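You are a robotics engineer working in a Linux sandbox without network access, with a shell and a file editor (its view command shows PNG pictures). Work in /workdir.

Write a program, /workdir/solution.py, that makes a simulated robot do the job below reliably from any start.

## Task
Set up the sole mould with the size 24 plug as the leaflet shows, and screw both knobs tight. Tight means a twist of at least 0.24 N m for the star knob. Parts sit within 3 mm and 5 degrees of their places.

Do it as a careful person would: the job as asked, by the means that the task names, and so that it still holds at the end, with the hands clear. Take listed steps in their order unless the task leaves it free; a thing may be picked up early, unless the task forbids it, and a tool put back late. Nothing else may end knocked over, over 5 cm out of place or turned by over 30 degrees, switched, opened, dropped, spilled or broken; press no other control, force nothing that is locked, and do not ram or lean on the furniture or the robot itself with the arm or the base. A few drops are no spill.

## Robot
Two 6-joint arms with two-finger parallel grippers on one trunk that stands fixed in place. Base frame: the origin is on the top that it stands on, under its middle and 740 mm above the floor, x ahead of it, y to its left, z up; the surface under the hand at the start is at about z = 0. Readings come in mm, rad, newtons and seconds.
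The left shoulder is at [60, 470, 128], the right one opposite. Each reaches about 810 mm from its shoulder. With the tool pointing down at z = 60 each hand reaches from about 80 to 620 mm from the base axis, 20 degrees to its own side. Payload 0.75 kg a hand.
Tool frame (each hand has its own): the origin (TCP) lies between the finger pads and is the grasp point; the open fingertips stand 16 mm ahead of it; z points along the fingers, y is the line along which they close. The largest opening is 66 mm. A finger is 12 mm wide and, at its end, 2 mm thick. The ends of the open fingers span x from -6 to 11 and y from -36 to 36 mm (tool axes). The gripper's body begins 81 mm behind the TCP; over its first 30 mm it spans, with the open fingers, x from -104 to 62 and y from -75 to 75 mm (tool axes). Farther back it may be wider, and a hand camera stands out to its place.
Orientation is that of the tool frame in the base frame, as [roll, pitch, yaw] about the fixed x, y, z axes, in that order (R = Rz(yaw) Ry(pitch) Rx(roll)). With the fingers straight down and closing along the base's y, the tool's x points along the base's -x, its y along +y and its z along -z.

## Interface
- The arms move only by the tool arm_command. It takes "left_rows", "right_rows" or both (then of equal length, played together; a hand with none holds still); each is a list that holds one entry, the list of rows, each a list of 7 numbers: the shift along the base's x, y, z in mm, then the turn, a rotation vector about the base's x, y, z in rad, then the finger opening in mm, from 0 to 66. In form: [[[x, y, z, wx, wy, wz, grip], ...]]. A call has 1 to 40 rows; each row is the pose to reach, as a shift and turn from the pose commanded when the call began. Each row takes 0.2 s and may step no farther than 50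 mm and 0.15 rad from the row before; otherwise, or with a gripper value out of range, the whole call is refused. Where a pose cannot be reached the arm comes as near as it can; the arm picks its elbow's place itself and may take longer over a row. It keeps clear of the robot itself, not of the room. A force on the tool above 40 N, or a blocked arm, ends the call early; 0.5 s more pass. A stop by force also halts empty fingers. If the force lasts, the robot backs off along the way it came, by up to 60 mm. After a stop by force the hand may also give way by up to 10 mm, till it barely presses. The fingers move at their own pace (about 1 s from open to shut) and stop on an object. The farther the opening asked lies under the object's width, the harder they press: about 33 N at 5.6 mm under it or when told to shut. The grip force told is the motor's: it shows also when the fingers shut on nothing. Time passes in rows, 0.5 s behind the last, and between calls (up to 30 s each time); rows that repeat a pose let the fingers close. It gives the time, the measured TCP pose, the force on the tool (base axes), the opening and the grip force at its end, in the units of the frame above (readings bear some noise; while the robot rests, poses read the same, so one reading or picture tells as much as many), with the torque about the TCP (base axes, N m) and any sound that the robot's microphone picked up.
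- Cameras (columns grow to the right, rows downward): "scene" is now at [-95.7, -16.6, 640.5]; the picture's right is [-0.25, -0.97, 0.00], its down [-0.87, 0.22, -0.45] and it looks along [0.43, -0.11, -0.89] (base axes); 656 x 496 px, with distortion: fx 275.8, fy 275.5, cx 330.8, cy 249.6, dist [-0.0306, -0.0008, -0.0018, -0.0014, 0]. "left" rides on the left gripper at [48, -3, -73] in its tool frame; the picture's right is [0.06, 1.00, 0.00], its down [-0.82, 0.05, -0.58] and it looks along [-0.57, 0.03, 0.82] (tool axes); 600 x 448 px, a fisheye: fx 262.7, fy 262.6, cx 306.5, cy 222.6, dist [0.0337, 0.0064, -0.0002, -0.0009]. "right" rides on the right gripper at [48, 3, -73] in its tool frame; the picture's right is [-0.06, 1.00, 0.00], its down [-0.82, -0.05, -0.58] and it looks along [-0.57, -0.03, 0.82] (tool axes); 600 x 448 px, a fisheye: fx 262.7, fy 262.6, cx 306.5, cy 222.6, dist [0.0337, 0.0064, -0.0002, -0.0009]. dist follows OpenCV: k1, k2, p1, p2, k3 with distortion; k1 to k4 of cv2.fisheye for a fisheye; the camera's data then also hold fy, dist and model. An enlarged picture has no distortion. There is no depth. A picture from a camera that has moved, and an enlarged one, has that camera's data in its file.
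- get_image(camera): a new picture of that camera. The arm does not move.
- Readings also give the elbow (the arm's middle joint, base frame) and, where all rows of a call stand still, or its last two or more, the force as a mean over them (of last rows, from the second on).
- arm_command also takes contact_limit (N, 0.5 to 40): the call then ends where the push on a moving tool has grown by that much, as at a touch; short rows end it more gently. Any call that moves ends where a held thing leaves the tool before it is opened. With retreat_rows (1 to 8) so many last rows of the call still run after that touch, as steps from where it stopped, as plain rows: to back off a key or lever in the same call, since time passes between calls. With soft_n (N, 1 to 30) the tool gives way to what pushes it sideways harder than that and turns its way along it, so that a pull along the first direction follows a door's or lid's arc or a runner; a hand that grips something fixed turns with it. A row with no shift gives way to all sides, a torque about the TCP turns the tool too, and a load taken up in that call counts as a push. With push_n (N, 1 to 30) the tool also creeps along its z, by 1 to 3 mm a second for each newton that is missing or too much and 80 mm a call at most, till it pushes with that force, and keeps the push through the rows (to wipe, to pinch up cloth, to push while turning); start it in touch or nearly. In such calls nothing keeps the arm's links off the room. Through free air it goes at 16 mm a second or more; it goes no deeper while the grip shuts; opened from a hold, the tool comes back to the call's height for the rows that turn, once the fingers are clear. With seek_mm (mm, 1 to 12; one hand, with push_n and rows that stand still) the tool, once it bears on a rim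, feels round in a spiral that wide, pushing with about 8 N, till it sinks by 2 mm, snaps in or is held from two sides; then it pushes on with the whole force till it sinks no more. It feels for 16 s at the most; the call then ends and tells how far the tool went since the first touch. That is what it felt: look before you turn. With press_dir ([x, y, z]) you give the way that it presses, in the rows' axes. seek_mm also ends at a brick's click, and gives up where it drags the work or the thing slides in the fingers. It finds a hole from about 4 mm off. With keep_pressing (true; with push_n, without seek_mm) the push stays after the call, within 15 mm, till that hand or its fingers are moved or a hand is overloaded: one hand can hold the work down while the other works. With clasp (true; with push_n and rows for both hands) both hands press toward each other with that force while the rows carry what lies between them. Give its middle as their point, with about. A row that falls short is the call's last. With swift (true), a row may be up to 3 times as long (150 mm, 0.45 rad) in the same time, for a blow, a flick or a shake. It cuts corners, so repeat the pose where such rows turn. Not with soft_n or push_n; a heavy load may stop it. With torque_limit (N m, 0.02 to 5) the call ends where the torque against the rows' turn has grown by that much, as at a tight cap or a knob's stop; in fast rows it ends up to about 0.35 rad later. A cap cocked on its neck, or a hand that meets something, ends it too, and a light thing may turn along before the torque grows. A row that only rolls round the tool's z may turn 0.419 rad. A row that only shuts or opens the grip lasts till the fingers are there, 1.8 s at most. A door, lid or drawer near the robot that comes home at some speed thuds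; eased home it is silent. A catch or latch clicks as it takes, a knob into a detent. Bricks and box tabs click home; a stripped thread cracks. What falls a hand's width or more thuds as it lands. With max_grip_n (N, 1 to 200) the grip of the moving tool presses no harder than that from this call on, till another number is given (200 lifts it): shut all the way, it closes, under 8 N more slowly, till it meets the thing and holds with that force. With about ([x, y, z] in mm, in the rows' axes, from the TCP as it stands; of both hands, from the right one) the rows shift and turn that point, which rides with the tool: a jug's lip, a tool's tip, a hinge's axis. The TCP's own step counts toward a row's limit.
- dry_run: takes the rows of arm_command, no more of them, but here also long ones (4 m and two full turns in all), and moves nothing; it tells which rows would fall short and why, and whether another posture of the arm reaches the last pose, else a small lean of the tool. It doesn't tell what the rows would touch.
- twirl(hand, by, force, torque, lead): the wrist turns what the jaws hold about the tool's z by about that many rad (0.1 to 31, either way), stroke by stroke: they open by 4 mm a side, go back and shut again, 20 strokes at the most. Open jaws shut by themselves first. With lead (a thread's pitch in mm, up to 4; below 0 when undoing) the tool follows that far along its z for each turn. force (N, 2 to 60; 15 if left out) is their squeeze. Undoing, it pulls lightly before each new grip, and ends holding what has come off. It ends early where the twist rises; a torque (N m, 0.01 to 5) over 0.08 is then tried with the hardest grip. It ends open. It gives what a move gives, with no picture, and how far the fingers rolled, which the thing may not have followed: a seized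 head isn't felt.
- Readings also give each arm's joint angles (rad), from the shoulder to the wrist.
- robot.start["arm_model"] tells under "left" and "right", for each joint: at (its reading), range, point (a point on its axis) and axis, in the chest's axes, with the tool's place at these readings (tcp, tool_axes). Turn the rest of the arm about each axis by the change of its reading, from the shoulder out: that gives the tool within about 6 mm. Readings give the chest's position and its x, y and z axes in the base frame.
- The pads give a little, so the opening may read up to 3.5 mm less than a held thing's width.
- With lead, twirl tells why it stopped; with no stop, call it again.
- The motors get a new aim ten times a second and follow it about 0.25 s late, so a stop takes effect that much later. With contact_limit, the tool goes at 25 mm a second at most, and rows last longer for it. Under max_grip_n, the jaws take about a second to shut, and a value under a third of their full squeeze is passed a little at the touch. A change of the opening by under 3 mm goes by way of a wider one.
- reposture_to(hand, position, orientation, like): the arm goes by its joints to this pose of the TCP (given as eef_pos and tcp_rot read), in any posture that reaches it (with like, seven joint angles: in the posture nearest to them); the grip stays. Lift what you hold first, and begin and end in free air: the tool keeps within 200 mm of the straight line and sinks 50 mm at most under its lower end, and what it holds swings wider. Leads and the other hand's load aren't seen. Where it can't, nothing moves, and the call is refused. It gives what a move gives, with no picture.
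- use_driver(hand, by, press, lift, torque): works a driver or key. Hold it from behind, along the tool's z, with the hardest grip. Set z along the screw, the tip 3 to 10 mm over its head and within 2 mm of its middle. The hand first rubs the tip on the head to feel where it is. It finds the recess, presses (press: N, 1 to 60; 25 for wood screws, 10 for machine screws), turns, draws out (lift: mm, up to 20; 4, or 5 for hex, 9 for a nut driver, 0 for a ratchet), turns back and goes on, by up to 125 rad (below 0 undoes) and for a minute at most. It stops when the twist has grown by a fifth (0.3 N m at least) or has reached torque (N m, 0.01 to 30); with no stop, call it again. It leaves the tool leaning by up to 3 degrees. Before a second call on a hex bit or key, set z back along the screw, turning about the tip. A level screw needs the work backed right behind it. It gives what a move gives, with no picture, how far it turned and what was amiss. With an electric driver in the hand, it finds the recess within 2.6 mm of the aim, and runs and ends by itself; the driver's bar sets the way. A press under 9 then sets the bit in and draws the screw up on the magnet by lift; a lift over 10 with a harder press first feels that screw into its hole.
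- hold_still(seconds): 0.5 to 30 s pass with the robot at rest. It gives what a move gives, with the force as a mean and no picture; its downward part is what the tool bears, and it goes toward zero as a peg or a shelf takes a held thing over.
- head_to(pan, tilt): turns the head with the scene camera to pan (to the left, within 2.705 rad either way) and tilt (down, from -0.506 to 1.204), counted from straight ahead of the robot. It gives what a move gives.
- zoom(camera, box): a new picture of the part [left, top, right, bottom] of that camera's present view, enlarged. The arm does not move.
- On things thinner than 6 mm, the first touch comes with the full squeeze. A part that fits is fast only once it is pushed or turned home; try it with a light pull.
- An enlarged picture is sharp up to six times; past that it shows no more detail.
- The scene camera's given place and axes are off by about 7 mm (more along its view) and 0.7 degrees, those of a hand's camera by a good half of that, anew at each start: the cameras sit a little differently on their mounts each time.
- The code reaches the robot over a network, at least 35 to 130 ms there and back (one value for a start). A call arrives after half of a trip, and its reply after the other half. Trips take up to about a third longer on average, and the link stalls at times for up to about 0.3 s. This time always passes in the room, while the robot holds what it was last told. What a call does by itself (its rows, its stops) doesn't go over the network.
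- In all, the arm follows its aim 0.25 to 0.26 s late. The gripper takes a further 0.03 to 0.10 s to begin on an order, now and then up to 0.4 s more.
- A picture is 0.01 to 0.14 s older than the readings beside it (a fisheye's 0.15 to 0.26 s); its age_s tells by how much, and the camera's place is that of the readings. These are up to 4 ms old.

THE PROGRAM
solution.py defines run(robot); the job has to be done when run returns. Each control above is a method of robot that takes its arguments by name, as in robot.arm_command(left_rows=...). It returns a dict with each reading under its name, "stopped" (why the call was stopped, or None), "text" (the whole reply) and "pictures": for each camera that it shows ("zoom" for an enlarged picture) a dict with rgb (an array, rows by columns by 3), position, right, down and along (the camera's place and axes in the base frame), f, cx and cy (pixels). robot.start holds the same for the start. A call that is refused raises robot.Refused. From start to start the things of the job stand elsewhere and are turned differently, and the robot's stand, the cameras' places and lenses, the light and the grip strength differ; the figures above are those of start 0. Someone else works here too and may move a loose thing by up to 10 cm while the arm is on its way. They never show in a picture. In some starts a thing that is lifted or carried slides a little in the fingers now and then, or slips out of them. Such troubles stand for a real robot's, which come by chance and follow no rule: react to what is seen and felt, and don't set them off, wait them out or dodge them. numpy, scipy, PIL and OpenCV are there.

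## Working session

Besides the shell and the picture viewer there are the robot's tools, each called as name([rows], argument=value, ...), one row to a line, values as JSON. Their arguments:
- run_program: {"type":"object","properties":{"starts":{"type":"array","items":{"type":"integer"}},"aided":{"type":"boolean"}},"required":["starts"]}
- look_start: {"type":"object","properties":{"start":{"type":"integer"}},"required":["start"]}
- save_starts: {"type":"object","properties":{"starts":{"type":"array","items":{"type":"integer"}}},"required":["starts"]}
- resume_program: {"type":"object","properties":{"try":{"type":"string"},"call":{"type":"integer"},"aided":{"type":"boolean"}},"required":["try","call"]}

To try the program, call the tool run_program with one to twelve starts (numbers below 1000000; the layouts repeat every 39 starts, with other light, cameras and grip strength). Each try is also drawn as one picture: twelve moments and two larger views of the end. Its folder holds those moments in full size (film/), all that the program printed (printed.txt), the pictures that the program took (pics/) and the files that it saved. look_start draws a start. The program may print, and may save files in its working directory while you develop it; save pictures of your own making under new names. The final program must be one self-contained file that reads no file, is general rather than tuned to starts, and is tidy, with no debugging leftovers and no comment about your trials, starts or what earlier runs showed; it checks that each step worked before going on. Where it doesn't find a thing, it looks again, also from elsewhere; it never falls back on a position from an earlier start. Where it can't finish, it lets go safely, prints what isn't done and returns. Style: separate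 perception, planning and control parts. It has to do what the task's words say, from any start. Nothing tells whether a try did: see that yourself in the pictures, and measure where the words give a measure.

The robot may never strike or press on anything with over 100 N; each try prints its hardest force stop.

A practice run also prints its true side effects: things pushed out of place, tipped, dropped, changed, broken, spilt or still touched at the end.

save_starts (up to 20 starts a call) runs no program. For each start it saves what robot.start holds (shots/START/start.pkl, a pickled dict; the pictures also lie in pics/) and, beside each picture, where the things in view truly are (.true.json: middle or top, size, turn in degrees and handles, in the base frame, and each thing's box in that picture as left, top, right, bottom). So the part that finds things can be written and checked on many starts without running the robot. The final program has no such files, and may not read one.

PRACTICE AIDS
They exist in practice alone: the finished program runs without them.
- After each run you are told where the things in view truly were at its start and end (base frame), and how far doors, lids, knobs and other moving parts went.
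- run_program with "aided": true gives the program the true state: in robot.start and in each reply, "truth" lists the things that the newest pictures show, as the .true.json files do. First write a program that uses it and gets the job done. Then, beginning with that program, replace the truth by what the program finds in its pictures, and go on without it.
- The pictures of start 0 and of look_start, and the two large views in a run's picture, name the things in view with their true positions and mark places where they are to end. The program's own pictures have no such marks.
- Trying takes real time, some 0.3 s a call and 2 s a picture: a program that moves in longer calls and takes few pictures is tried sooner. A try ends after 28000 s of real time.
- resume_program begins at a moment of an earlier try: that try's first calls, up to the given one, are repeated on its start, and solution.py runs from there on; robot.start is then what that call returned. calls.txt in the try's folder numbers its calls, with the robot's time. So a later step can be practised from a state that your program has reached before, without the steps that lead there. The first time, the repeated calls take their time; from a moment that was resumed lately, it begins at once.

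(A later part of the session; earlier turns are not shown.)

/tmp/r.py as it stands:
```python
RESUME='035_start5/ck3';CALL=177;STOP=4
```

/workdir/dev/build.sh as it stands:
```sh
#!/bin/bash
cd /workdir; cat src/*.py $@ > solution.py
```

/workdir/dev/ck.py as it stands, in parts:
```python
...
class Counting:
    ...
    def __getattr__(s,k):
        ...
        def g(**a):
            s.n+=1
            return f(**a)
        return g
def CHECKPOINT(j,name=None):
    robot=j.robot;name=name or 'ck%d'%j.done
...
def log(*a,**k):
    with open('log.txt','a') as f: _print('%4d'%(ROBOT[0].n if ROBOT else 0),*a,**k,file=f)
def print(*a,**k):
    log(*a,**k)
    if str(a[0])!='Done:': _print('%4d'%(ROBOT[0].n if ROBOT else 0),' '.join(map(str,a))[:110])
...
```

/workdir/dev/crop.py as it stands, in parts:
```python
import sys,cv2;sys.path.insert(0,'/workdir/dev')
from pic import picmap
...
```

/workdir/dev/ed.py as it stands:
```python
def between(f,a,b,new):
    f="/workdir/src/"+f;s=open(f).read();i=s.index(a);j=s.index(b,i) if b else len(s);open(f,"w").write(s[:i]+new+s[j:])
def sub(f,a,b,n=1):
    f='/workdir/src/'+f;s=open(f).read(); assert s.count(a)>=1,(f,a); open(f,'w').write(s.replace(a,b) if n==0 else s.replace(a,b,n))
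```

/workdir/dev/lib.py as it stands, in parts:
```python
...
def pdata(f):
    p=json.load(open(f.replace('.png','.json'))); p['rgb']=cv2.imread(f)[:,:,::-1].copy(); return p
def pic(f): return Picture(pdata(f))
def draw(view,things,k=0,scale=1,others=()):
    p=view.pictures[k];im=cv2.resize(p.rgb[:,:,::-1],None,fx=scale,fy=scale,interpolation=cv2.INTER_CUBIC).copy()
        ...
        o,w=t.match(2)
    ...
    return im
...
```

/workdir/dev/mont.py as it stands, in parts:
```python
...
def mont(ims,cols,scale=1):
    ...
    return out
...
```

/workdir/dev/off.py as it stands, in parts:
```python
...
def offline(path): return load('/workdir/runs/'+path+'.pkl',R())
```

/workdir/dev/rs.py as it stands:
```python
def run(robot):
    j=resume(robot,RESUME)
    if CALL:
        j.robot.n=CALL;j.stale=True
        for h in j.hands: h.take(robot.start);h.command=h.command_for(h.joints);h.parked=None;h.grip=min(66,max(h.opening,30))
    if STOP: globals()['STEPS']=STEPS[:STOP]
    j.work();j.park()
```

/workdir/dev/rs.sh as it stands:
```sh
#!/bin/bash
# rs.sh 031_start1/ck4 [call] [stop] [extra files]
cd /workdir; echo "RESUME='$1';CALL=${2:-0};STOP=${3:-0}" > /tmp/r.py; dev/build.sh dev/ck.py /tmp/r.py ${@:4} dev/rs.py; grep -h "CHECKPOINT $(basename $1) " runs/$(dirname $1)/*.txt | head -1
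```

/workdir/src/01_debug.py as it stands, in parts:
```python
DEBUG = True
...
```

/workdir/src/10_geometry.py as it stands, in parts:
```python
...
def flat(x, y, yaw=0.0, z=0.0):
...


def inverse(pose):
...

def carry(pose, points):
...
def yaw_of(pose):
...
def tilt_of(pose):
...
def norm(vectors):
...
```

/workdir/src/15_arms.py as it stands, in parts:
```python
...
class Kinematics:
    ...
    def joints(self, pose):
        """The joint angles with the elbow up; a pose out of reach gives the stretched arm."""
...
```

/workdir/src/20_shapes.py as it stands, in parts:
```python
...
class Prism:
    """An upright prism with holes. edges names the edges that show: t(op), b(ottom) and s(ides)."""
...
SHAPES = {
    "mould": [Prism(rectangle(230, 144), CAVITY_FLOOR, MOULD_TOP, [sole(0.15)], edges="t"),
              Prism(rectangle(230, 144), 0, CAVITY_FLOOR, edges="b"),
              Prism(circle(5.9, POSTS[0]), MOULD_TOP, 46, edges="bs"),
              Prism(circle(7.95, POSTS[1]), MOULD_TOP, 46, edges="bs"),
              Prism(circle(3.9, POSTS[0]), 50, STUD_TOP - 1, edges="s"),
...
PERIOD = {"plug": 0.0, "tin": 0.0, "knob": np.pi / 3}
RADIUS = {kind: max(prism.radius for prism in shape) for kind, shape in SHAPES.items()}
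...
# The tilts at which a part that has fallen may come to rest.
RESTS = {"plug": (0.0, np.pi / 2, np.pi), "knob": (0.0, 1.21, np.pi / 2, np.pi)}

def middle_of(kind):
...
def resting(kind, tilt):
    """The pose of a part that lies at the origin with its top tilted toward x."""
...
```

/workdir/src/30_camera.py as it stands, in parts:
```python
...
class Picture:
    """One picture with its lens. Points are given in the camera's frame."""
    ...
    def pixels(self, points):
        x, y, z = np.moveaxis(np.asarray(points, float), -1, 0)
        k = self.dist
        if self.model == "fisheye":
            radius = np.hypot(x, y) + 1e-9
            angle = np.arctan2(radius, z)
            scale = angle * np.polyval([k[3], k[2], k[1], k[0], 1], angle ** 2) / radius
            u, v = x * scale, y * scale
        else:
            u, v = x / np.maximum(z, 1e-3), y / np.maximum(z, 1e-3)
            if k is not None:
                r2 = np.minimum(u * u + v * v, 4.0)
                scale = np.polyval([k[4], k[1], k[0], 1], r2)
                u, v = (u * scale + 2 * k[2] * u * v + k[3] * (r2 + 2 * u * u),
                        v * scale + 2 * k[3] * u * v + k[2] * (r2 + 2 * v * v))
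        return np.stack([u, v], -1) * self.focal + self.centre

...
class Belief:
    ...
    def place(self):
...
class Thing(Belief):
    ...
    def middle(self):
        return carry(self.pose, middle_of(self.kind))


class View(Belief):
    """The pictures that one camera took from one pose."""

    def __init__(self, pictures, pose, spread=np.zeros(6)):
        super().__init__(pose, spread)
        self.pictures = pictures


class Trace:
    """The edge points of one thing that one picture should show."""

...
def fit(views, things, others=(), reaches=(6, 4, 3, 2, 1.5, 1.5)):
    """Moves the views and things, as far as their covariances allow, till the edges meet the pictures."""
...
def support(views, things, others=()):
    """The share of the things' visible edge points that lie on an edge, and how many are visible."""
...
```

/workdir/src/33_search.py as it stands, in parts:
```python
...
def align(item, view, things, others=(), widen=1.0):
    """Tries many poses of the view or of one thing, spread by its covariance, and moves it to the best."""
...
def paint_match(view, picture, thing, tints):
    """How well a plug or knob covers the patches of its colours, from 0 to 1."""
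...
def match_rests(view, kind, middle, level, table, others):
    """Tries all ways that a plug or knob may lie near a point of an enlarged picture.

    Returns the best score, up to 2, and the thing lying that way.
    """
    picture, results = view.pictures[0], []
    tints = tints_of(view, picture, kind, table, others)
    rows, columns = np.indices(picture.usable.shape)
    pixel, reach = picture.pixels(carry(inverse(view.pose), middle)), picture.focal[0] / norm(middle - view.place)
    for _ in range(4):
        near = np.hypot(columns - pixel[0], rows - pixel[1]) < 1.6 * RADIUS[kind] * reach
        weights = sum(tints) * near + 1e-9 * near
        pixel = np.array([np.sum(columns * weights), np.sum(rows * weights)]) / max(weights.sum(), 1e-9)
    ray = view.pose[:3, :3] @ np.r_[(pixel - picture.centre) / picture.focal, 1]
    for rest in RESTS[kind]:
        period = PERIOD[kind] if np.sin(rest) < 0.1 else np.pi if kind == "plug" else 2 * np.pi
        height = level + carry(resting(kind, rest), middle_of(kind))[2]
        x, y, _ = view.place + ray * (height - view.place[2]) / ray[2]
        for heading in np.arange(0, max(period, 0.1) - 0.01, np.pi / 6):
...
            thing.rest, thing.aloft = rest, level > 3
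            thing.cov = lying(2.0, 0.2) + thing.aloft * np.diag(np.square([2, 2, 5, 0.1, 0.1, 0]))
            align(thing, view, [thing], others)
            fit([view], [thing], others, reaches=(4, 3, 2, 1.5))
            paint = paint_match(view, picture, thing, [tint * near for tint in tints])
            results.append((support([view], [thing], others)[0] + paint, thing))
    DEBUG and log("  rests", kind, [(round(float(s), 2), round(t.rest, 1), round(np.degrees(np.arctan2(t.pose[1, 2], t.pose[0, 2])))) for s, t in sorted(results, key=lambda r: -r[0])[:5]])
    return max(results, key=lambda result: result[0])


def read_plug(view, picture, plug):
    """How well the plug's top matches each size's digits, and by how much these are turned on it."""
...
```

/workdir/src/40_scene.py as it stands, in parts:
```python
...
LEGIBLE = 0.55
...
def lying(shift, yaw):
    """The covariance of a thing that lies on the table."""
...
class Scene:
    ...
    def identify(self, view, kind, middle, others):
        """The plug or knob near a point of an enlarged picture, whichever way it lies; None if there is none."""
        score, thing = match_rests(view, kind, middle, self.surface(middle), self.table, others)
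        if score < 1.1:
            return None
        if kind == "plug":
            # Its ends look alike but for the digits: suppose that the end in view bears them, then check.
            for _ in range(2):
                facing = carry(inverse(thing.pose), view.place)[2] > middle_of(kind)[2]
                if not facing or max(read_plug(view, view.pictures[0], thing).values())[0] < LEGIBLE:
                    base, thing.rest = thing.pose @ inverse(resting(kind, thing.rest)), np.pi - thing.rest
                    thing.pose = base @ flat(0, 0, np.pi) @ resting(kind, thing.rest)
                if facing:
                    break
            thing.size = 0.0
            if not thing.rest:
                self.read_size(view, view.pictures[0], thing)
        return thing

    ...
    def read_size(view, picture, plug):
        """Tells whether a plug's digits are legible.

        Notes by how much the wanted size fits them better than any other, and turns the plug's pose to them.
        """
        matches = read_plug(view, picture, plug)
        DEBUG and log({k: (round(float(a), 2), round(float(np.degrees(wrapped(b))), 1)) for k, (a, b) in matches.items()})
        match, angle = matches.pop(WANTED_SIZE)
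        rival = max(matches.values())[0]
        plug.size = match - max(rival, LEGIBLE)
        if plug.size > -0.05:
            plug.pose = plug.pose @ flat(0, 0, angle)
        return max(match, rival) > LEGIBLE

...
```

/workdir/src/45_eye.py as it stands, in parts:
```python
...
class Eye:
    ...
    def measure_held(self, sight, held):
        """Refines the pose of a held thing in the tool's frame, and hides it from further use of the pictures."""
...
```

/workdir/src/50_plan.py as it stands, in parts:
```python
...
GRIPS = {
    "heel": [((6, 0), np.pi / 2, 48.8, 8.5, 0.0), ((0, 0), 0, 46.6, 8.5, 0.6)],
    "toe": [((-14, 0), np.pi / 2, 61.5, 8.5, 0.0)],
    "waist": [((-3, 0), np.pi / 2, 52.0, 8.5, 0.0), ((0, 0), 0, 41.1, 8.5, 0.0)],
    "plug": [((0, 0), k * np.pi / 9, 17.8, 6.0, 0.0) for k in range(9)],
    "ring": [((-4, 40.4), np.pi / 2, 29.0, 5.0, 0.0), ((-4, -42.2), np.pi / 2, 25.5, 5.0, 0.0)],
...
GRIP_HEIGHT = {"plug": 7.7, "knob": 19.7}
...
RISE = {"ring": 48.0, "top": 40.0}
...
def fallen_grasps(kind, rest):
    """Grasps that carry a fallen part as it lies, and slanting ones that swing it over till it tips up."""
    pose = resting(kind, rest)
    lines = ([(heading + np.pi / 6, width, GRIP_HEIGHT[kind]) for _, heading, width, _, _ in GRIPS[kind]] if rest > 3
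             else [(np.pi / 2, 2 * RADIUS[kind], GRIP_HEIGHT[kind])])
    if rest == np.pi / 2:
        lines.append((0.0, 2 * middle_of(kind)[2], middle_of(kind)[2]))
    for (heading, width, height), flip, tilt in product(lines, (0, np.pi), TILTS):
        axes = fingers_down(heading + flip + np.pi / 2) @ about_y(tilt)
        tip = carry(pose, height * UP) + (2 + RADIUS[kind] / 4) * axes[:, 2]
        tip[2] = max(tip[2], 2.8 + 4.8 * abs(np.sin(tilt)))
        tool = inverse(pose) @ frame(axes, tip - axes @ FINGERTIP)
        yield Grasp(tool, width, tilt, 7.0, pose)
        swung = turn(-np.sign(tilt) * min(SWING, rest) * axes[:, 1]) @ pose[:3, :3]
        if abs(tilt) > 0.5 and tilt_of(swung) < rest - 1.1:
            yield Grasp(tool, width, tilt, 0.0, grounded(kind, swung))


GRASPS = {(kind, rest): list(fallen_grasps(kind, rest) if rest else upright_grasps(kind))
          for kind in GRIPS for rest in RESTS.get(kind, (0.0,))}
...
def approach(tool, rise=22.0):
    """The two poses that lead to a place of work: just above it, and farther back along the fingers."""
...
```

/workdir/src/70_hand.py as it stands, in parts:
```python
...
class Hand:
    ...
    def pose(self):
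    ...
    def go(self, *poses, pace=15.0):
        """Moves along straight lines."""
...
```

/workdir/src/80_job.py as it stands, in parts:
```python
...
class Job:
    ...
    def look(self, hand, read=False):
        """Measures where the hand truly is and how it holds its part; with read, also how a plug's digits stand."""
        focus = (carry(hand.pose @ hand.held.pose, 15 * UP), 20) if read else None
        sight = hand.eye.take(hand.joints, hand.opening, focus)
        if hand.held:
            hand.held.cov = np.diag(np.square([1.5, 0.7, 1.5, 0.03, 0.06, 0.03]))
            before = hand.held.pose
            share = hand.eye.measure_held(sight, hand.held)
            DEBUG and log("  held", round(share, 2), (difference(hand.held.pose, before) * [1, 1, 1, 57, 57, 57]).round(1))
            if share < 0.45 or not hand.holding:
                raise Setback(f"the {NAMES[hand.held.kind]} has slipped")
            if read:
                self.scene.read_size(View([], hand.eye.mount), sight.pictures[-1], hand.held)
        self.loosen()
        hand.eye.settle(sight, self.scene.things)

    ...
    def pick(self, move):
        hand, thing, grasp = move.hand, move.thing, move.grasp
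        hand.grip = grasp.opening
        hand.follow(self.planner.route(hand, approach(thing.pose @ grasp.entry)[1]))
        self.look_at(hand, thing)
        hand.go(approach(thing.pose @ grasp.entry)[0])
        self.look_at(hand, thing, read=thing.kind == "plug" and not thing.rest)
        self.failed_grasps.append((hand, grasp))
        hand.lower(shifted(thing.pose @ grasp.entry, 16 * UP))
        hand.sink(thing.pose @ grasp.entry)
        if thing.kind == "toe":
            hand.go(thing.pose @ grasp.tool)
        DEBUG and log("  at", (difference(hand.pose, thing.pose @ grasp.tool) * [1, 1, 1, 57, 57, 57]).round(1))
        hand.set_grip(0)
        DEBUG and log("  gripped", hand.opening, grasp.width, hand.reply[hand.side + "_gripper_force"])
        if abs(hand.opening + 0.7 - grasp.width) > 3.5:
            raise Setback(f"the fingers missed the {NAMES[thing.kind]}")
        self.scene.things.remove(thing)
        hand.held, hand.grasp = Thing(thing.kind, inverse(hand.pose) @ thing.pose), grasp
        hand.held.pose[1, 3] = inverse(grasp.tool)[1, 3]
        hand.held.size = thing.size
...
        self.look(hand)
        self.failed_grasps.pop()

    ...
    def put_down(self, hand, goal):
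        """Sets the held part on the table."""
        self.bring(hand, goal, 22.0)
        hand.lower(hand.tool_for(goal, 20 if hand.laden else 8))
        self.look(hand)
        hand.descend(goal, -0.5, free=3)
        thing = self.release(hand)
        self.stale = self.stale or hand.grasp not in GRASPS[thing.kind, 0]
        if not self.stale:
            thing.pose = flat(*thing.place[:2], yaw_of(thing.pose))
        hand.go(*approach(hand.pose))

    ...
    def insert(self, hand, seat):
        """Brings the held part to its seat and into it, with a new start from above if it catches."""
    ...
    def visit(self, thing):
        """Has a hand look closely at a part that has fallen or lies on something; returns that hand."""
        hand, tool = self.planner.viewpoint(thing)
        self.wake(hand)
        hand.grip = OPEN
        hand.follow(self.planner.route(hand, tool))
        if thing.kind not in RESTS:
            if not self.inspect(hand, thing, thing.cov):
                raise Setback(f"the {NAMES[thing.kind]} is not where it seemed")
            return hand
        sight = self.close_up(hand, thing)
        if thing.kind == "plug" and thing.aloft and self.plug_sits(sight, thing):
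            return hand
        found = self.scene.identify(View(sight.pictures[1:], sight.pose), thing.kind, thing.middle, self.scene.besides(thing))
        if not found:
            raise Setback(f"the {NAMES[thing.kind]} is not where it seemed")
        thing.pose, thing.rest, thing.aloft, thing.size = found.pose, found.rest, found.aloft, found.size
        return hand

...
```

View /workdir/runs/036_start5/film.png

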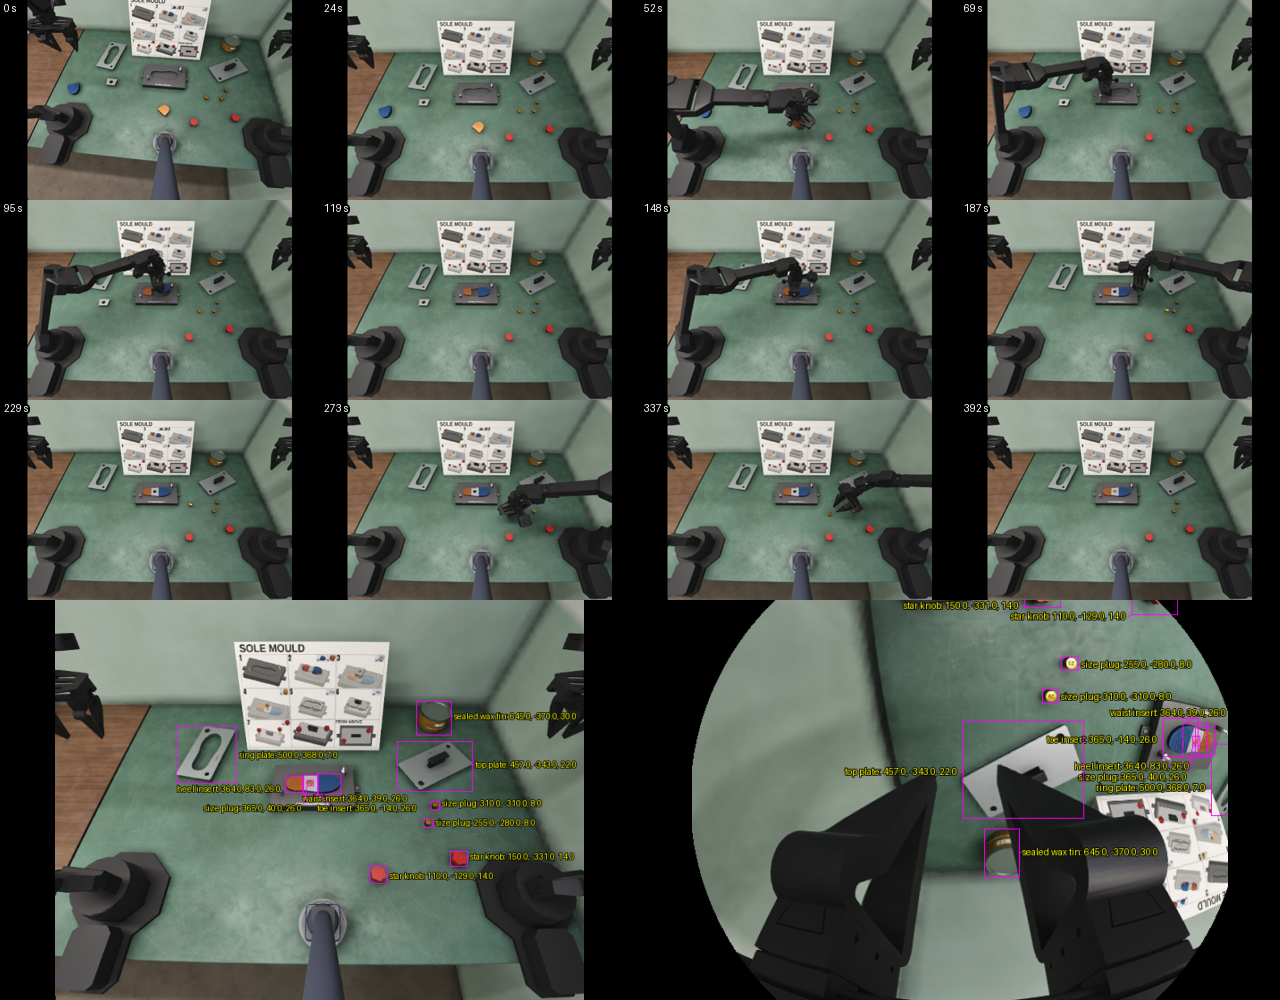

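```bash
cd /workdir; python3 - <<'E'
s=open('dev/ck.py').read()
s=s.replace('''            s.n+=1
            return f(**a)
''','''            s.n+=1
            r=f(**a)
            if k=='get_image' and 'truth' in r: s.truth=r['truth']
            return r
''')
s+='''
_look=Job.look
def _l(j,hand,read=False):
    _look(j,hand,read)
    tr=getattr(j.robot,'truth',None) if 'truth' in j.robot.__dict__ else None
    if tr and hand.held:
        p=hand.pose@hand.held.pose;m=carry(p,(0,0,{'top':21,'knob':13.5}.get(hand.held.kind,SHAPES[hand.held.kind][0].top/2)))
        c=[t for t in tr if 'centre' in t and norm(np.array(t['centre'])-m)<25]
        if c:
            t=min(c,key=lambda t:norm(np.array(t['centre'])-m));log('    TRUE',t['name'][:5],np.array(t['centre']),'mine-true',(m-t['centre']).round(1),'yaw',t.get('yaw'),round(np.degrees(yaw_of(p)),1))
Job.look=_l
'''
open('dev/ck.py','w').write(s)
E
python3 - <<'E'
import sys;sys.path.insert(0,'/workdir/dev')
from ed import sub
sub('40_scene.py','''                if not facing or max(read_plug(view, view.pictures[0], thing).values())[0] < LEGIBLE:
''','''                DEBUG and facing and log("  face", max(read_plug(view, view.pictures[0], thing).values())[0])
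                if not facing or max(read_plug(view, view.pictures[0], thing).values())[0] < LEGIBLE:
''')
sub('40_scene.py','return max(match, rival) > LEGIBLE','return max(match, rival) > LEGIBLE + 0.1')
E
dev/rs.sh 035_start3/ck6 380 0; head -c 700 shots/3/pics/*scene*.true.json
```

```text
 361 CHECKPOINT ck6 361 401.5 real 477
{"time_s": 0.0, "things": [{"name": "heel insert", "centre": [137.0, -94.0, 8.0], "size": [46.0, 49.0, 16.0], "yaw": 144.0, "tilt": 0, "foot_top_z": [0.0, 16.0], "box": [359, 293, 386, 320]}, {"name": "waist insert", "centre": [215.0, -42.0, 8.0], "size": [41.0, 58.0, 16.0], "yaw": 172.0, "tilt": 0, "foot_top_z": [0.0, 16.0], "box": [337, 262, 362, 284]}, {"name": "toe insert", "centre": [267.0, 187.0, 8.0], "size": [66.0, 62.0, 16.0], "yaw": 67.0, "tilt": 0, "foot_top_z": [0.0, 16.0], "box": [241, 240, 274, 267]}, {"name": "size plug", "centre": [91.0, -347.0, 8.0], "size": [18.0, 18.0, 16.0], "yaw": 2.0, "tilt": 0, "foot_top_z": [0.0, 16.0], "box": [486, 322, 498, 331]}, {"name": "ring pla
```

resume_program(try="035_start3", call=380, aided=true)

```text
start 3: the program ran to its end; ended at 805 s after 279 calls; force stops 0; side effects: none; picture: runs/037_start3/film.png
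truly, at the start (base frame, mm): heel insert middle [137.0, -94.0, 8.0], turned 144.0 degrees; waist insert middle [215.0, -42.0, 8.0], turned 172.0 degrees; toe insert middle [267.0, 187.0, 8.0], turned 67.0 degrees; size plug middle [91.0, -347.0, 8.0], turned 2.0 degrees; ring plate middle [291.0, 376.0, 7.0], turned -25.0 degrees; top plate middle [406.0, -382.0, 22.0], turned -143.0 degrees; star knob middle [371.0, -219.0, 14.0], turned -77.0 degrees; star knob middle [97.0, -218.0, 14.0], turned -69.0 degrees; mould leaflet middle [525.0, 38.0, 133.0], turned -90.0 degrees; size plug middle [205.0, -330.0, 8.0], turned -90.0 degrees; size plug middle [260.0, -360.0, 8.0], turned -90.0 degrees
truly, at the end (base frame, mm): heel insert middle [314.0, 33.0, 26.0], turned -91.0 degrees; waist insert middle [313.0, -11.0, 26.0], turned -90.0 degrees; toe insert middle [314.0, -65.0, 26.0], turned -90.0 degrees; ring plate middle [315.0, -20.0, 33.0], turned -90.0 degrees; top plate middle [315.0, -20.0, 59.0], turned -90.0 degrees; star knob middle [371.0, -219.0, 14.0], turned -77.0 degrees; star knob middle [120.0, -147.0, 16.0], turned 104.0 degrees; size plug middle [260.0, -360.0, 8.0], turned -90.0 degrees; size plug middle [205.0, -330.0, 8.0], turned -90.0 degrees; sealed wax tin middle [595.0, -420.0, 30.0], turned -78.0 degrees
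 452 Setback: the right arm was stopped: stopped in row 8 (right hand): the held thing left the tool; the commanded
 534 Setback: the star knob is not where it was
 564 Setback: the star knob is not where it was
 594 Setback: the star knob is not where it was
 624 Setback: the star knob is not where it was
 654 Setback: the star knob is not where it was
```

```bash
cd /workdir; grep -v "^ *[0-9]* \(ring\|top\|tin\|plug\) [01]\|{23" runs/037_start3/log.txt | sed -n 1,78p | cut -c1-170
```

```text
 388 knob 1.38 [0.96]
 389 knob 0.76 [0.3]
 393   rests knob [(1.7, 1.6, -160), (1.66, 1.6, -160), (0.95, 1.2, -154), (0.92, 1.6, -143), (0.87, 0.0, 118)]
 399   settle 1 [0. 0. 0. 0. 0. 0.] 
 399   rests knob [(1.25, 1.6, -166), (1.25, 1.6, -165), (1.16, 1.2, -157), (0.85, 1.2, -139), (0.83, 1.2, -177)]
 405 MOVE knob right 0.49 0.65 1.6 0.3 False [  64. -207.   16.] [ 133. -177.]
 409   settle 1 [-0.4 -0.4  0.  -0.  -0.  -0.1] plug 0.94/30 knob 0.68/116
 411   settle 1 [ 0.3 -0.6 -0.2 -0.1 -0.1 -0.1] plug 0.94/26 knob 0.73/156
 414   at [-0.1 -0.3  0.2  0.1  0.   0.2]
 415   gripped 33.5 36.14 28.9
 417   held 0.82 [ 0.2 -0.3 -0.6 -1.4 -0.  -1.4]
 417   settle 1 [ 0.  -0.   0.1  0.  -0.  -0. ] plug 0.96/33
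 417     TRUE star  [  42. -219.   66.] mine-true [-7.  -0.9 -0.2] yaw -69.0 -69.1
 422   held 0.75 [ 0.5  0.1  2.2 -0.7  5.3 -0.1]
 422   settle 1 [ 1.3  0.6  0.5  0.2 -0.3  0.1] mould 0.91/88
 422     TRUE star  [ 154. -187.   65.] mine-true [-8.1  0.6 -2. ] yaw -47.0 -177.2
 425   held 0.68 [-0.2  0.  -0.1 -0.8 -0.9 -0.2]
 425   settle 1 [0. 0. 0. 0. 0. 0.] 
 425     TRUE star  [ 139. -178.   25.] mine-true [-8.9  1.2 -1.3] yaw -48.0 -178.3
 426     descend 3.3 [-0.3 -0.5  3.  -0.2  0.3  0.1] 2.3
 427     descend -0.5 [-0.2 -0.3 -1.  -0.2  0.2  0. ] 1.5
 435 knob 1.49 [0.95]
 436 knob 1.39 [0.96]
 439 MOVE knob right 0.0 0 0.0 0.0 True [ 137. -181.   -0.] [ 345. -108.]
 442   settle 1 [ 0.2  0.2  0.7  0.1 -0.  -0. ] mould 0.93/50 ring 0.47/37 top 0.60/35 knob 0.97/83 plug 0.94/33 plug 0.95/28
 444   settle 1 [-0.3  0.1  0.1  0.1  0.   0.1] mould 0.92/36 knob 0.97/110 plug 0.94/33 plug 0.95/30
 447   at [-1.  -0.   0.3 -0.   0.3  0. ]
 448   gripped 34.3 34.5 29.1
 450   held 0.92 [-0.5 -0.2  0.2  0.1 -0.5  0. ]
 450   settle 1 [-0.3  0.3  0.6  0.   0.   0.1] mould 0.95/49 ring 0.51/37 top 1.00/16 plug 0.94/33 plug 0.94/29
 450     TRUE star  [ 143. -182.   68.] mine-true [-7.4 -1.7 -0.1] yaw -48.0 11.7
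 452 Setback: the right arm was stopped: stopped in row 8 (right hand): the held thing left the tool; the commanded pose is now the measured one
 460 knob 1.38 [0.97]
 461 knob 1.18 [0.49]
 465   rests knob [(1.63, 3.1, 85), (1.63, 3.1, 142), (1.13, 0.0, -3), (1.13, 0.0, -123), (0.77, 1.6, -180)]
 474   settle 1 [0. 0. 0. 0. 0. 0.] 
 474   rests knob [(1.6, 3.1, 19), (1.58, 3.1, -48), (0.74, 0.0, -10), (0.71, 0.0, -165), (0.63, 1.6, 1)]
 483 MOVE knob right 0.49 0.65 3.1 1.9 False [  26. -144.   27.] [ 117. -152.]
 486   settle 1 [ 0.  -0.1 -0.1 -0.   0.   0. ] knob 0.95/125
 488   settle 1 [-0.  -0.  -0.1  0.  -0.1  0. ] knob 0.96/183
 491   at [-0.6  0.8  0.3  0.1 -0.   0.1]
 492   gripped 34.3 34.5 29.7
 494   held 0.92 [ 0.2 -0.2 -0.5 -0.4 -0.8  0. ]
 494   settle 1 [0. 0. 0. 0. 0. 0.] 
 494     TRUE star  [  53. -141.   62.] mine-true [-7.7 -0.9 -0.2] yaw 68.0 -172.4
 499   held 0.94 [-0.2  0.   0.4 -0.1  0.5 -0.2]
 499   settle 1 [-1.1  0.2  0.4  0.1  0.   0.1] mould 0.82/44 top 0.81/55 plug 0.95/33 plug 0.93/29
 499     TRUE star  [ 113. -154.   71.] mine-true [-6.3 -0.3  0.2] yaw 88.0 -172.6
 502   held 0.91 [ 0.7  0.   0.6  2.4  0.2 -2.5]
 502   settle 1 [ 0.2  0.   0.7 -0.1 -0.1 -0. ] mould 0.57/63 ring 0.33/73 top 0.67/70 plug 0.88/33 plug 0.86/17
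 502     TRUE star  [ 135. -149.   28.] mine-true [-6.2 -1.3  0.9] yaw 89.0 -162.4
 503     descend 3.7 [ 0.3 -1.5  1.7 -0.7 -0.3  0.4] -0.2
 504     descend -0.5 [ 0.4 -0.7  0.6 -0.4 -0.3  0.3] 2.7
 505     descend -0.5 [ 0.5 -0.6  0.5 -0.4 -0.4  0.4] 5.8
 513 knob 1.38 [0.97]
 514 knob 0.88 [0.34]
 518   rests knob [(1.49, 1.2, 8), (1.39, 1.2, 10), (1.11, 1.6, -1), (0.83, 1.6, 14), (0.82, 1.2, -178)]
 524   settle 1 [0. 0. 0. 0. 0. 0.] 
 524   rests knob [(1.31, 1.2, 12), (1.28, 1.2, 13), (1.16, 0.0, -33), (1.07, 0.0, -25), (0.89, 1.2, -21)]
 530 MOVE knob right 0.55 -0.65 1.2 0.0 False [ 100. -151.   11.] [ 130. -150.]
 534   settle 1 [-0.1 -0.2 -1.4 -0.2  0.1 -0. ] mould 0.01/19 top 0.14/63 knob 0.46/96
 534   settle 1 [-0.1 -0.1 -1.3 -0.2  0.1 -0. ] mould 0.01/19 top 0.14/63 knob 0.42/86
 534   settle 3 [-0.  -0.2 -1.7 -0.5 -0.1 -0.1] mould 0.02/19 top 0.16/63 knob 0.47/96
 534   settle 8 [ 0.9 -2.  -2.1 -1.1 -0.1 -1.7] mould 0.25/19 top 0.14/60 knob 0.47/86
 534 Setback: the star knob is not where it was
 543 knob 1.38 [0.97]
 544 knob 0.88 [0.34]
 548   rests knob [(1.51, 1.2, 9), (1.39, 1.2, 9), (1.15, 1.2, 4), (1.1, 1.6, -1), (0.81, 1.6, 14)]
 554   settle 1 [0. 0. 0. 0. 0. 0.] 
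 554   rests knob [(1.31, 1.2, 12), (1.28, 1.2, 13), (1.18, 0.0, -25), (0.9, 1.2, -21), (0.89, 1.2, -59)]
 560 MOVE knob right 0.55 -0.65 1.2 0.0 False [ 100. -151.   11.] [ 130. -150.]
 564   settle 1 [ 0.4 -1.7 -1.  -0.5  0.2 -0.5] mould 0.20/19 top 0.13/60 knob 0.38/88
 564   settle 1 [ 0.5 -1.8 -1.  -0.5  0.1 -0.5] mould 0.20/19 top 0.13/59 knob 0.39/88
 564   settle 3 [ 1.4 -3.6 -1.1 -0.9  0.1 -1.2] mould 0.39/19 top 0.12/57 knob 0.40/87
 564   settle 8 [ 1.6 -2.4 -1.1 -1.8  0.1 -2.1] mould 0.42/19 top 0.12/57 knob 0.47/87
 564 Setback: the star knob is not where it was
 573 knob 1.38 [0.97]
 574 knob 0.89 [0.34]
```

```bash
cd /workdir; grep -E "^(51[6-9]|52[0-9]|53[0-5]) " runs/037_start3/calls.txt | tr '\n' ';'; head -3 runs/037_start3/calls.txt; ls runs/037_start3/pics | grep png | sed -n 30,80p | tr '\n' ' '
```

```text
516 581.7 s zoom;517 582.2 s zoom;518 582.5 s zoom;519 584.7 s dry_run;520 584.9 s dry_run;521 589.5 s arm_command;522 590.9 s arm_command;523 591.0 s get_image;524 591.1 s zoom;525 594.0 s dry_run;526 598.6 s arm_command;527 600.1 s arm_command;528 600.4 s dry_run;529 605.2 s dry_run;530 605.3 s dry_run;531 605.5 s dry_run;532 610.3 s arm_command;533 612.3 s arm_command;534 612.4 s get_image;535 615.2 s arm_command;1 0.2 s dry_run
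2 2.0 s arm_command
3 2.2 s dry_run
510_zoom.png 518_right.png 519_zoom.png 532_right.png 534_right.png 540_right.png 545_right.png 548_right.png 558_scene.png 559_zoom.png 560_zoom.png 561_zoom.png 562_zoom.png 563_zoom.png 564_zoom.png 569_right.png 570_zoom.png 581_right.png 589_scene.png 590_zoom.png 591_zoom.png 592_zoom.png 593_zoom.png 594_zoom.png 595_zoom.png 600_right.png 601_zoom.png 611_right.png 620_scene.png 621_zoom.png 622_zoom.png 623_zoom.png 624_zoom.png 625_zoom.png 626_zoom.png 631_right.png 632_zoom.png 642_right.png 651_scene.png 652_zoom.png 653_zoom.png 654_zoom.png 655_zoom.png 656_zoom.png 657_zoom.png 662_right.png 663_zoom.png 673_right.png 682_scene.png 683_zoom.png 684_zoom.png 
```

```bash
cd /workdir; P=runs/037_start3/pics; python3 dev/mont.py tmp/a.png 3 0.75 $P/564_zoom.png $P/569_right.png $P/570_zoom.png $P/581_right.png $P/519_zoom.png $P/540_right.png
```

```text
(no output)
```

View /workdir/tmp/a.png

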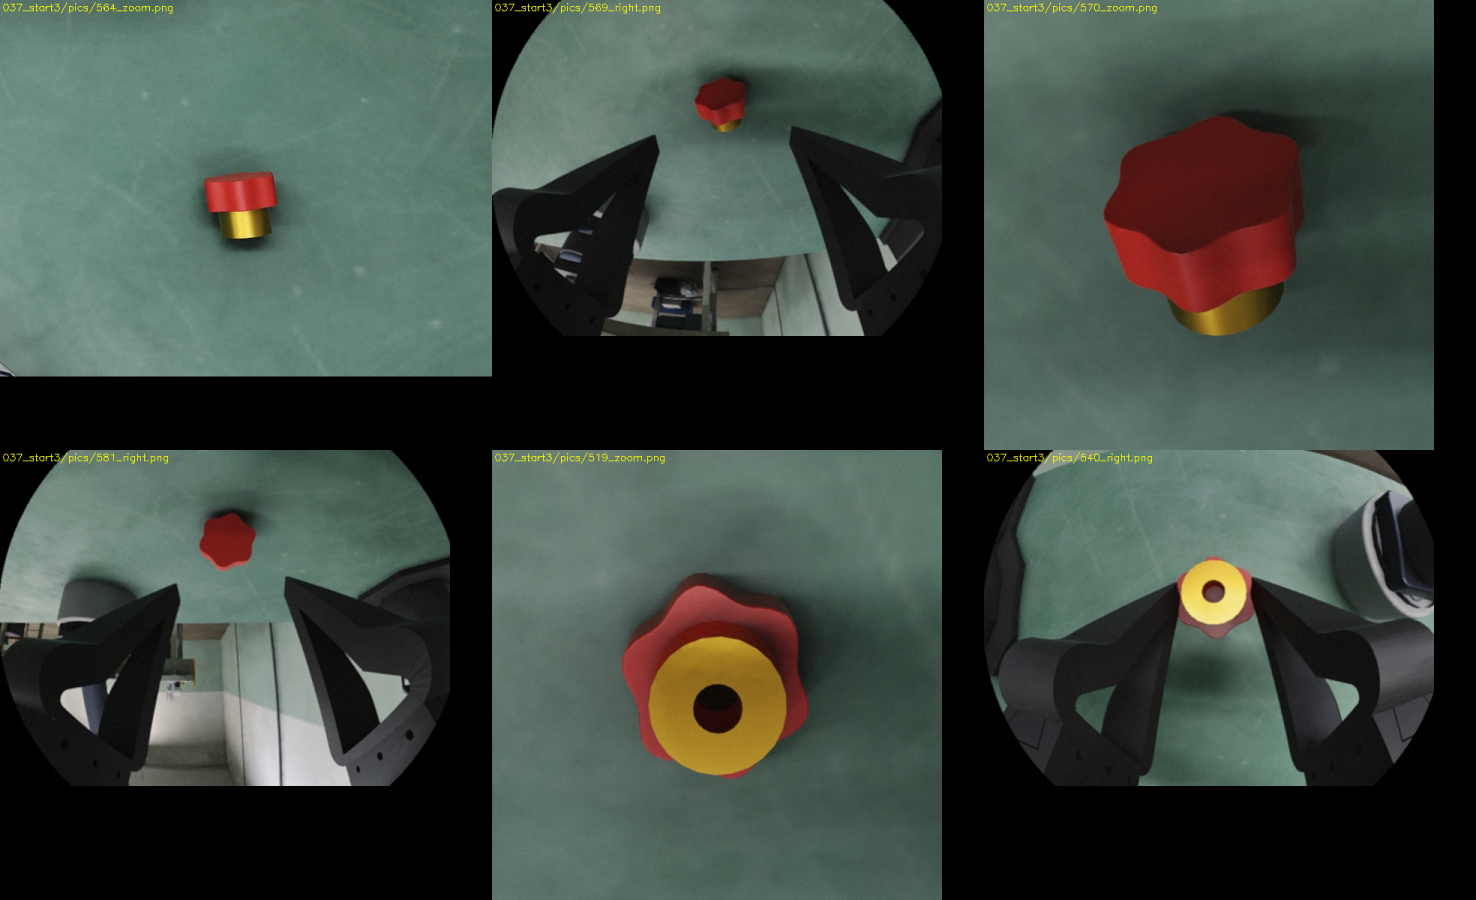

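```bash
cd /workdir; cat > /tmp/e4.py <<'E'
import sys;sys.path.insert(0,'/workdir/dev')
from ed import sub,between
sub('30_camera.py','angle = np.arctan2(radius, z)','angle = np.minimum(np.arctan2(radius, z), 1.7)')
sub('30_camera.py','''        return carry(self.pose, middle_of(self.kind))
''','''        return carry(self.pose, middle_of(self.kind))

    def free_spin(self, spread):
        """Allows for a turn about its own axis."""
        self.cov[3:, 3:] += spread ** 2 * np.outer(self.pose[:3, 2], self.pose[:3, 2])

    def unspin(self, reference):
        """Moves the turn about its own axis, by which it differs from a pose, from its pose into its shape."""
        spin = flat(0, 0, yaw_of(inverse(reference) @ self.pose))
        self.pose = self.pose @ inverse(spin)
        self.shape = [Prism(prism.loops[0][0] @ spin[:2, :2].T, prism.bottom, prism.top, edges=prism.loops[0][2])
                      for prism in self.shape]
''')
sub('20_shapes.py','"knob": (0.0, 1.21, np.pi / 2, np.pi)','"knob": (0.0, 1.19, np.pi / 2, np.pi)')
between('33_search.py','    for rest in RESTS[kind]:','    DEBUG and log("  rests"','''    for rest in RESTS[kind]:
        on_side = np.sin(rest) > 0.1
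        period = PERIOD[kind] if not on_side else np.pi if kind == "plug" else 2 * np.pi
        height = level + carry(resting(kind, rest), middle_of(kind))[2]
        x, y, _ = view.place + ray * (height - view.place[2]) / ray[2]
        for heading in np.arange(0, max(period, 0.1) - 0.01, np.pi / 6):
            thing = Thing(kind, flat(x, y, heading, level) @ resting(kind, rest))
            thing.rest, thing.aloft = rest, level > 3
            thing.cov = lying(2.0, 0.2) + thing.aloft * np.diag(np.square([2, 2, 5, 0.1, 0.1, 0]))
            score = match(thing)
            if on_side and kind == "knob" and score > 0.9:
                score = match_spins(thing)
            results.append((score, thing))
''')
sub('33_search.py','''    for rest in RESTS[kind]:
        on_side''','''
    def match(thing):
        align(thing, view, [thing], others)
        fit([view], [thing], others, reaches=(4, 3, 2, 1.5))
        return support([view], [thing], others)[0] + paint_match(view, picture, thing, [tint * near for tint in tints])

    def match_spins(knob):
        start, tries = knob.pose, []
        for spin in (-0.35, 0.0, 0.35):
            knob.pose = start @ flat(0, 0, spin)
            knob.cov = np.diag(np.square([1.0, 1.0, 0.7 + 3 * knob.aloft, 0.04, 0.04, 0.06]))
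            knob.free_spin(0.15)
            tries.append((match(knob), knob.pose))
        score, knob.pose = max(tries, key=lambda result: result[0])
        knob.unspin(start)
        return score

    for rest in RESTS[kind]:
        on_side''')
sub('80_job.py','''            before = hand.held.pose
            share = hand.eye.measure_held(sight, hand.held)
''','''            before = hand.held.pose
            if hand.held.rest and hand.held.kind == "knob":
                hand.held.free_spin(0.2)
            share = hand.eye.measure_held(sight, hand.held)
            if hand.held.rest:
                hand.held.unspin(before)
''')
sub('80_job.py','''        hand.held, hand.grasp = Thing(thing.kind, inverse(hand.pose) @ thing.pose), grasp
        hand.held.pose[1, 3] = inverse(grasp.tool)[1, 3]
        hand.held.size = thing.size
        hand.go(*approach(hand.pose, RISE.get(thing.kind, 22.0) if thing.aloft else 22.0))
''','''        hand.held, hand.grasp = thing, grasp
        rise, thing.aloft = RISE.get(thing.kind, 22.0) if thing.aloft else 22.0, False
        thing.pose = inverse(hand.pose) @ thing.pose
        thing.pose[1, 3] = inverse(grasp.tool)[1, 3]
        hand.go(*approach(hand.pose, rise))
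''')
sub('80_job.py','self.stale = self.stale or hand.grasp not in GRASPS[thing.kind, 0]\n        if not self.stale:\n','if thing.rest:\n            self.stale = True\n        else:\n')
sub('80_job.py','''        thing.pose, thing.rest, thing.aloft, thing.size = found.pose, found.rest, found.aloft, found.size
''','''        vars(thing).update(vars(found))
''')
sub('50_plan.py','else [(np.pi / 2, 2 * RADIUS[kind], GRIP_HEIGHT[kind])])','else [(np.pi / 2, GRIPS[kind][0][2], GRIP_HEIGHT[kind])])')
E
python3 /tmp/e4.py; cd dev; cat > t1.py <<'E'
from off import *
j=offline('035_start3/ck6');sc=j.scene
D='/workdir/runs/037_start3/pics/'
ims=[]
wide=pic(D+'558_scene.png');pose=wide.reported@sc.mount
h=j.hands[1]
for f,scale in (('564_zoom',.6),('570_zoom',.4),('519_zoom',.4),('446_zoom',.4)):
    if f=='446_zoom': f=sorted(glob.glob(D+'*_right.png'))[0][len(D):-4];f='%d_zoom'%(int(f[:3])+1) if int(f[:3]) else None
    if not f: f=[x for x in sorted(glob.glob(D+'*_right.png'))][1][len(D):-4];f='%d_zoom'%(int(f[:3])+1)
    p=Picture(pdata(D+f+'.png'),scale)
    if scale==.4:
        w=pic(D+'%d_right.png'%(int(f[:3])-1));tool=w.reported@inverse(h.eye.nominal);pose=h.calibration.pose(h.arm.joints(tool))@h.eye.mount
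    v=View([p],pose);d=(pose[:3,:3]@np.r_[(p.size/2-p.centre)/p.focal,1]);pt=pose[:3,3]+d*(15-pose[2,3])/d[2]
    t=time.time();s,th=match_rests(v,'knob',pt,0,sc.table,[]);print(f,time.time()-t,th.middle,tilt_of(th.pose))
    ims.append(draw(v,[th],scale=2)[:480,:480] if scale==.4 else draw(v,[th],scale=4)[400:880,550:1030])
cv2.imwrite('/workdir/tmp/a.png',mont(ims,4,.8))
E
export OMP_NUM_THREADS=1 OPENBLAS_NUM_THREADS=1; python3 t1.py
```

```text
  rests knob [(1.79, 1.2, 7), (1.78, 1.2, 8), (1.62, 1.2, 7), (1.28, 1.6, 1), (0.82, 1.6, 14)]
564_zoom 1.5821666717529297 [ 112.39 -148.74   16.72] 1.1636931706158635
  rests knob [(1.88, 1.2, 8), (1.88, 1.2, 8), (1.14, 0.0, -98), (1.05, 0.0, -62), (0.9, 1.2, -22)]
570_zoom 1.917684555053711 [ 112.82 -149.83   15.79] 1.1788457405611905
  rests knob [(1.58, 3.1, -5), (1.57, 3.1, -174), (0.74, 0.0, 17), (0.72, 0.0, -145), (0.69, 1.6, -7)]
519_zoom 1.6995506286621094 [  27.05 -144.99   13.25] 3.141592653589793
  rests knob [(1.75, 1.6, -159), (1.74, 1.6, -160), (1.22, 1.2, -153), (0.87, 1.2, -140), (0.83, 1.6, -122)]
441_zoom 1.64567232131958 [  52.27 -211.79   17.07] 1.5485563998581977
```

View /workdir/tmp/a.png

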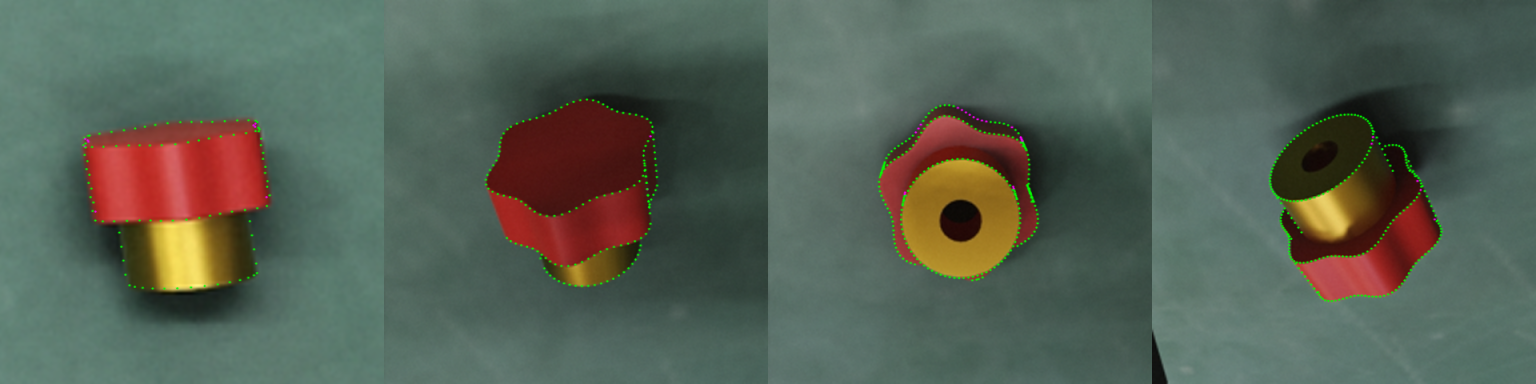

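```bash
cd /workdir; dev/rs.sh 035_start3/ck6 512 0
```

```text
 361 CHECKPOINT ck6 361 401.5 real 477
```

resume_program(try="037_start3", call=512, aided=true)

```text
start 3: the program ran to its end; ended at 925 s after 244 calls; force stops 0; side effects: none; picture: runs/038_start3/film.png
truly, at the start (base frame, mm): heel insert middle [137.0, -94.0, 8.0], turned 144.0 degrees; waist insert middle [215.0, -42.0, 8.0], turned 172.0 degrees; toe insert middle [267.0, 187.0, 8.0], turned 67.0 degrees; size plug middle [91.0, -347.0, 8.0], turned 2.0 degrees; ring plate middle [291.0, 376.0, 7.0], turned -25.0 degrees; top plate middle [406.0, -382.0, 22.0], turned -143.0 degrees; star knob middle [371.0, -219.0, 14.0], turned -77.0 degrees; star knob middle [97.0, -218.0, 14.0], turned -69.0 degrees; mould leaflet middle [525.0, 38.0, 133.0], turned -90.0 degrees; size plug middle [205.0, -330.0, 8.0], turned -90.0 degrees; size plug middle [260.0, -360.0, 8.0], turned -90.0 degrees
truly, at the end (base frame, mm): ring plate middle [315.0, -20.0, 33.0], turned -90.0 degrees; top plate middle [315.0, -20.0, 59.0], turned -90.0 degrees; star knob middle [278.0, 66.0, 62.0], turned -167.0 degrees; star knob middle [352.0, -106.0, 62.0], turned -48.0 degrees; size plug middle [260.0, -360.0, 8.0], turned -90.0 degrees; size plug middle [205.0, -330.0, 8.0], turned -90.0 degrees; sealed wax tin middle [595.0, -420.0, 30.0], turned -78.0 degrees
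```

```bash
cd /workdir; grep -v "^ *[0-9]* \(ring\|top\|tin\|plug\) [01]\|{23" runs/038_start3/log.txt | grep "MOVE\|rests\|Done\|Setb\|tight\|TRUE\|rim\|down\|stroke" | cut -c1-150
```

```text
 524 MOVE knob right 0.0 0 0.0 0.0 True [ 307. -449.    0.] [ 345. -108.]
 535     TRUE star  [ 313. -446.   69.] mine-true [-8.4 -1.1 -0.1] yaw -3.0 -3.5
 538     TRUE star  [ 350. -106.  120.] mine-true [-7.4 -2.2 -0.4] yaw -30.0 -29.7
 540     TRUE star  [ 351. -106.   81.] mine-true [-7.4 -2.8  0. ] yaw -30.0 -30.1
 543     TRUE star  [ 352. -106.   75.] mine-true [-6.7 -2.8  1.2] yaw -30.0 -30.1
 548     TRUE star  [ 351. -105.   75.] mine-true [-6.4 -2.9  1. ] yaw -31.0 -30.4
 551     TRUE star  [ 352. -106.   69.] mine-true [-7.3 -2.6  0.4] yaw -31.0 -30.6
 551   rim 11.8 low 8.8 high 9.0 [ 0.  -0.4  8.9  0.1  0.2 -0.4] 5.4
 552   down [ 0.  -0.3  8.9  0.2  0.2 -0.4] 12.3
 560   stroke from 7.7 turned 4.94 True [0.02] 34.3 0.7
 567   stroke from 6.8 turned 5.25 True [0.02] 34.3 3.9
 574   stroke from 5.7 turned 5.22 True [0.03] 34.3 6.2
 581   stroke from 4.7 turned 5.24 True [0.04] 34.3 6.0
 588   stroke from 3.5 turned 5.25 True [0.04] 34.3 2.1
 595   stroke from 2.5 turned 5.22 True [0.03] 34.3 4.8
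 602   stroke from 1.3 turned 5.23 True [0.05] 34.3 6.7
 615   stroke from 0.2 turned 1.31 False [-0.15  0.23  0.25  0.33  0.41  0.47  0.42] 34.3 1.5
 617   tight at -0.06951098887256535
 618 Done: star knob
 625 MOVE knob right 1.61 0 0.0 0.0 False [ 363. -221.   -0.] [180.   0.]
 636     TRUE star  [ 369. -219.   68.] mine-true [-8.3 -1.7 -0.3] yaw -77.0 -17.4
 641     TRUE star  [184.   0.  69.] mine-true [-6.3 -0.7 -0.2] yaw -66.0 -8.0
 644     TRUE star  [186.   1.  21.] mine-true [-5.9 -1.4  1.6] yaw -76.0 -16.4
 654 MOVE knob left 0.0 0 0.0 0.0 True [179.   1.   0.] [271.  64.]
 665     TRUE star  [184.   3.  67.] mine-true [-6.3 -1.8  0.4] yaw -78.0 -18.5
 668     TRUE star  [277.  66. 122.] mine-true [-6.2 -1.7 -0.8] yaw -150.0 -90.3
 670     TRUE star  [277.  66.  81.] mine-true [-6.1 -1.8 -0.5] yaw -158.0 -97.9
 673     TRUE star  [278.  66.  76.] mine-true [-5.5 -1.5  0.1] yaw -151.0 -90.9
 678     TRUE star  [276.  65.  74.] mine-true [-5.5 -1.3  2.3] yaw -150.0 -90.0
 681     TRUE star  [277.  66.  75.] mine-true [-6.3 -2.2  0.5] yaw -150.0 -90.6
 684     TRUE star  [277.  66.  75.] mine-true [-6.1 -1.9  0.8] yaw -150.0 -90.3
 687     TRUE star  [278.  66.  69.] mine-true [-6.7 -2.   0.9] yaw -150.0 -90.3
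 687   rim 11.8 low 9.4 high 9.5 [-0.  -0.1  9.4  0.1 -0.1 -0. ] 3.9
 688   down [-0.  -0.1  9.3  0.1 -0.1  0. ] 13.2
 696   stroke from 8.2 turned 4.78 True [0.02] 34.3 4.0
 703   stroke from 7.1 turned 5.24 True [0.05] 34.3 5.4
 710   stroke from 6.0 turned 5.24 True [0.01] 34.3 6.6
 717   stroke from 5.0 turned 5.24 True [0.05] 34.3 2.4
 724   stroke from 4.0 turned 5.24 True [0.06] 34.3 1.3
 731   stroke from 3.0 turned 5.24 True [0.04] 34.3 1.8
 738   stroke from 1.9 turned 5.24 True [0.01] 34.3 3.2
 751   stroke from 0.9 turned 0.39 False [-0.21  0.19  0.25  0.32  0.41  0.43  0.44] 34.3 -0.1
 753   tight at 0.9415358698439462
 754 Done: star knob
```

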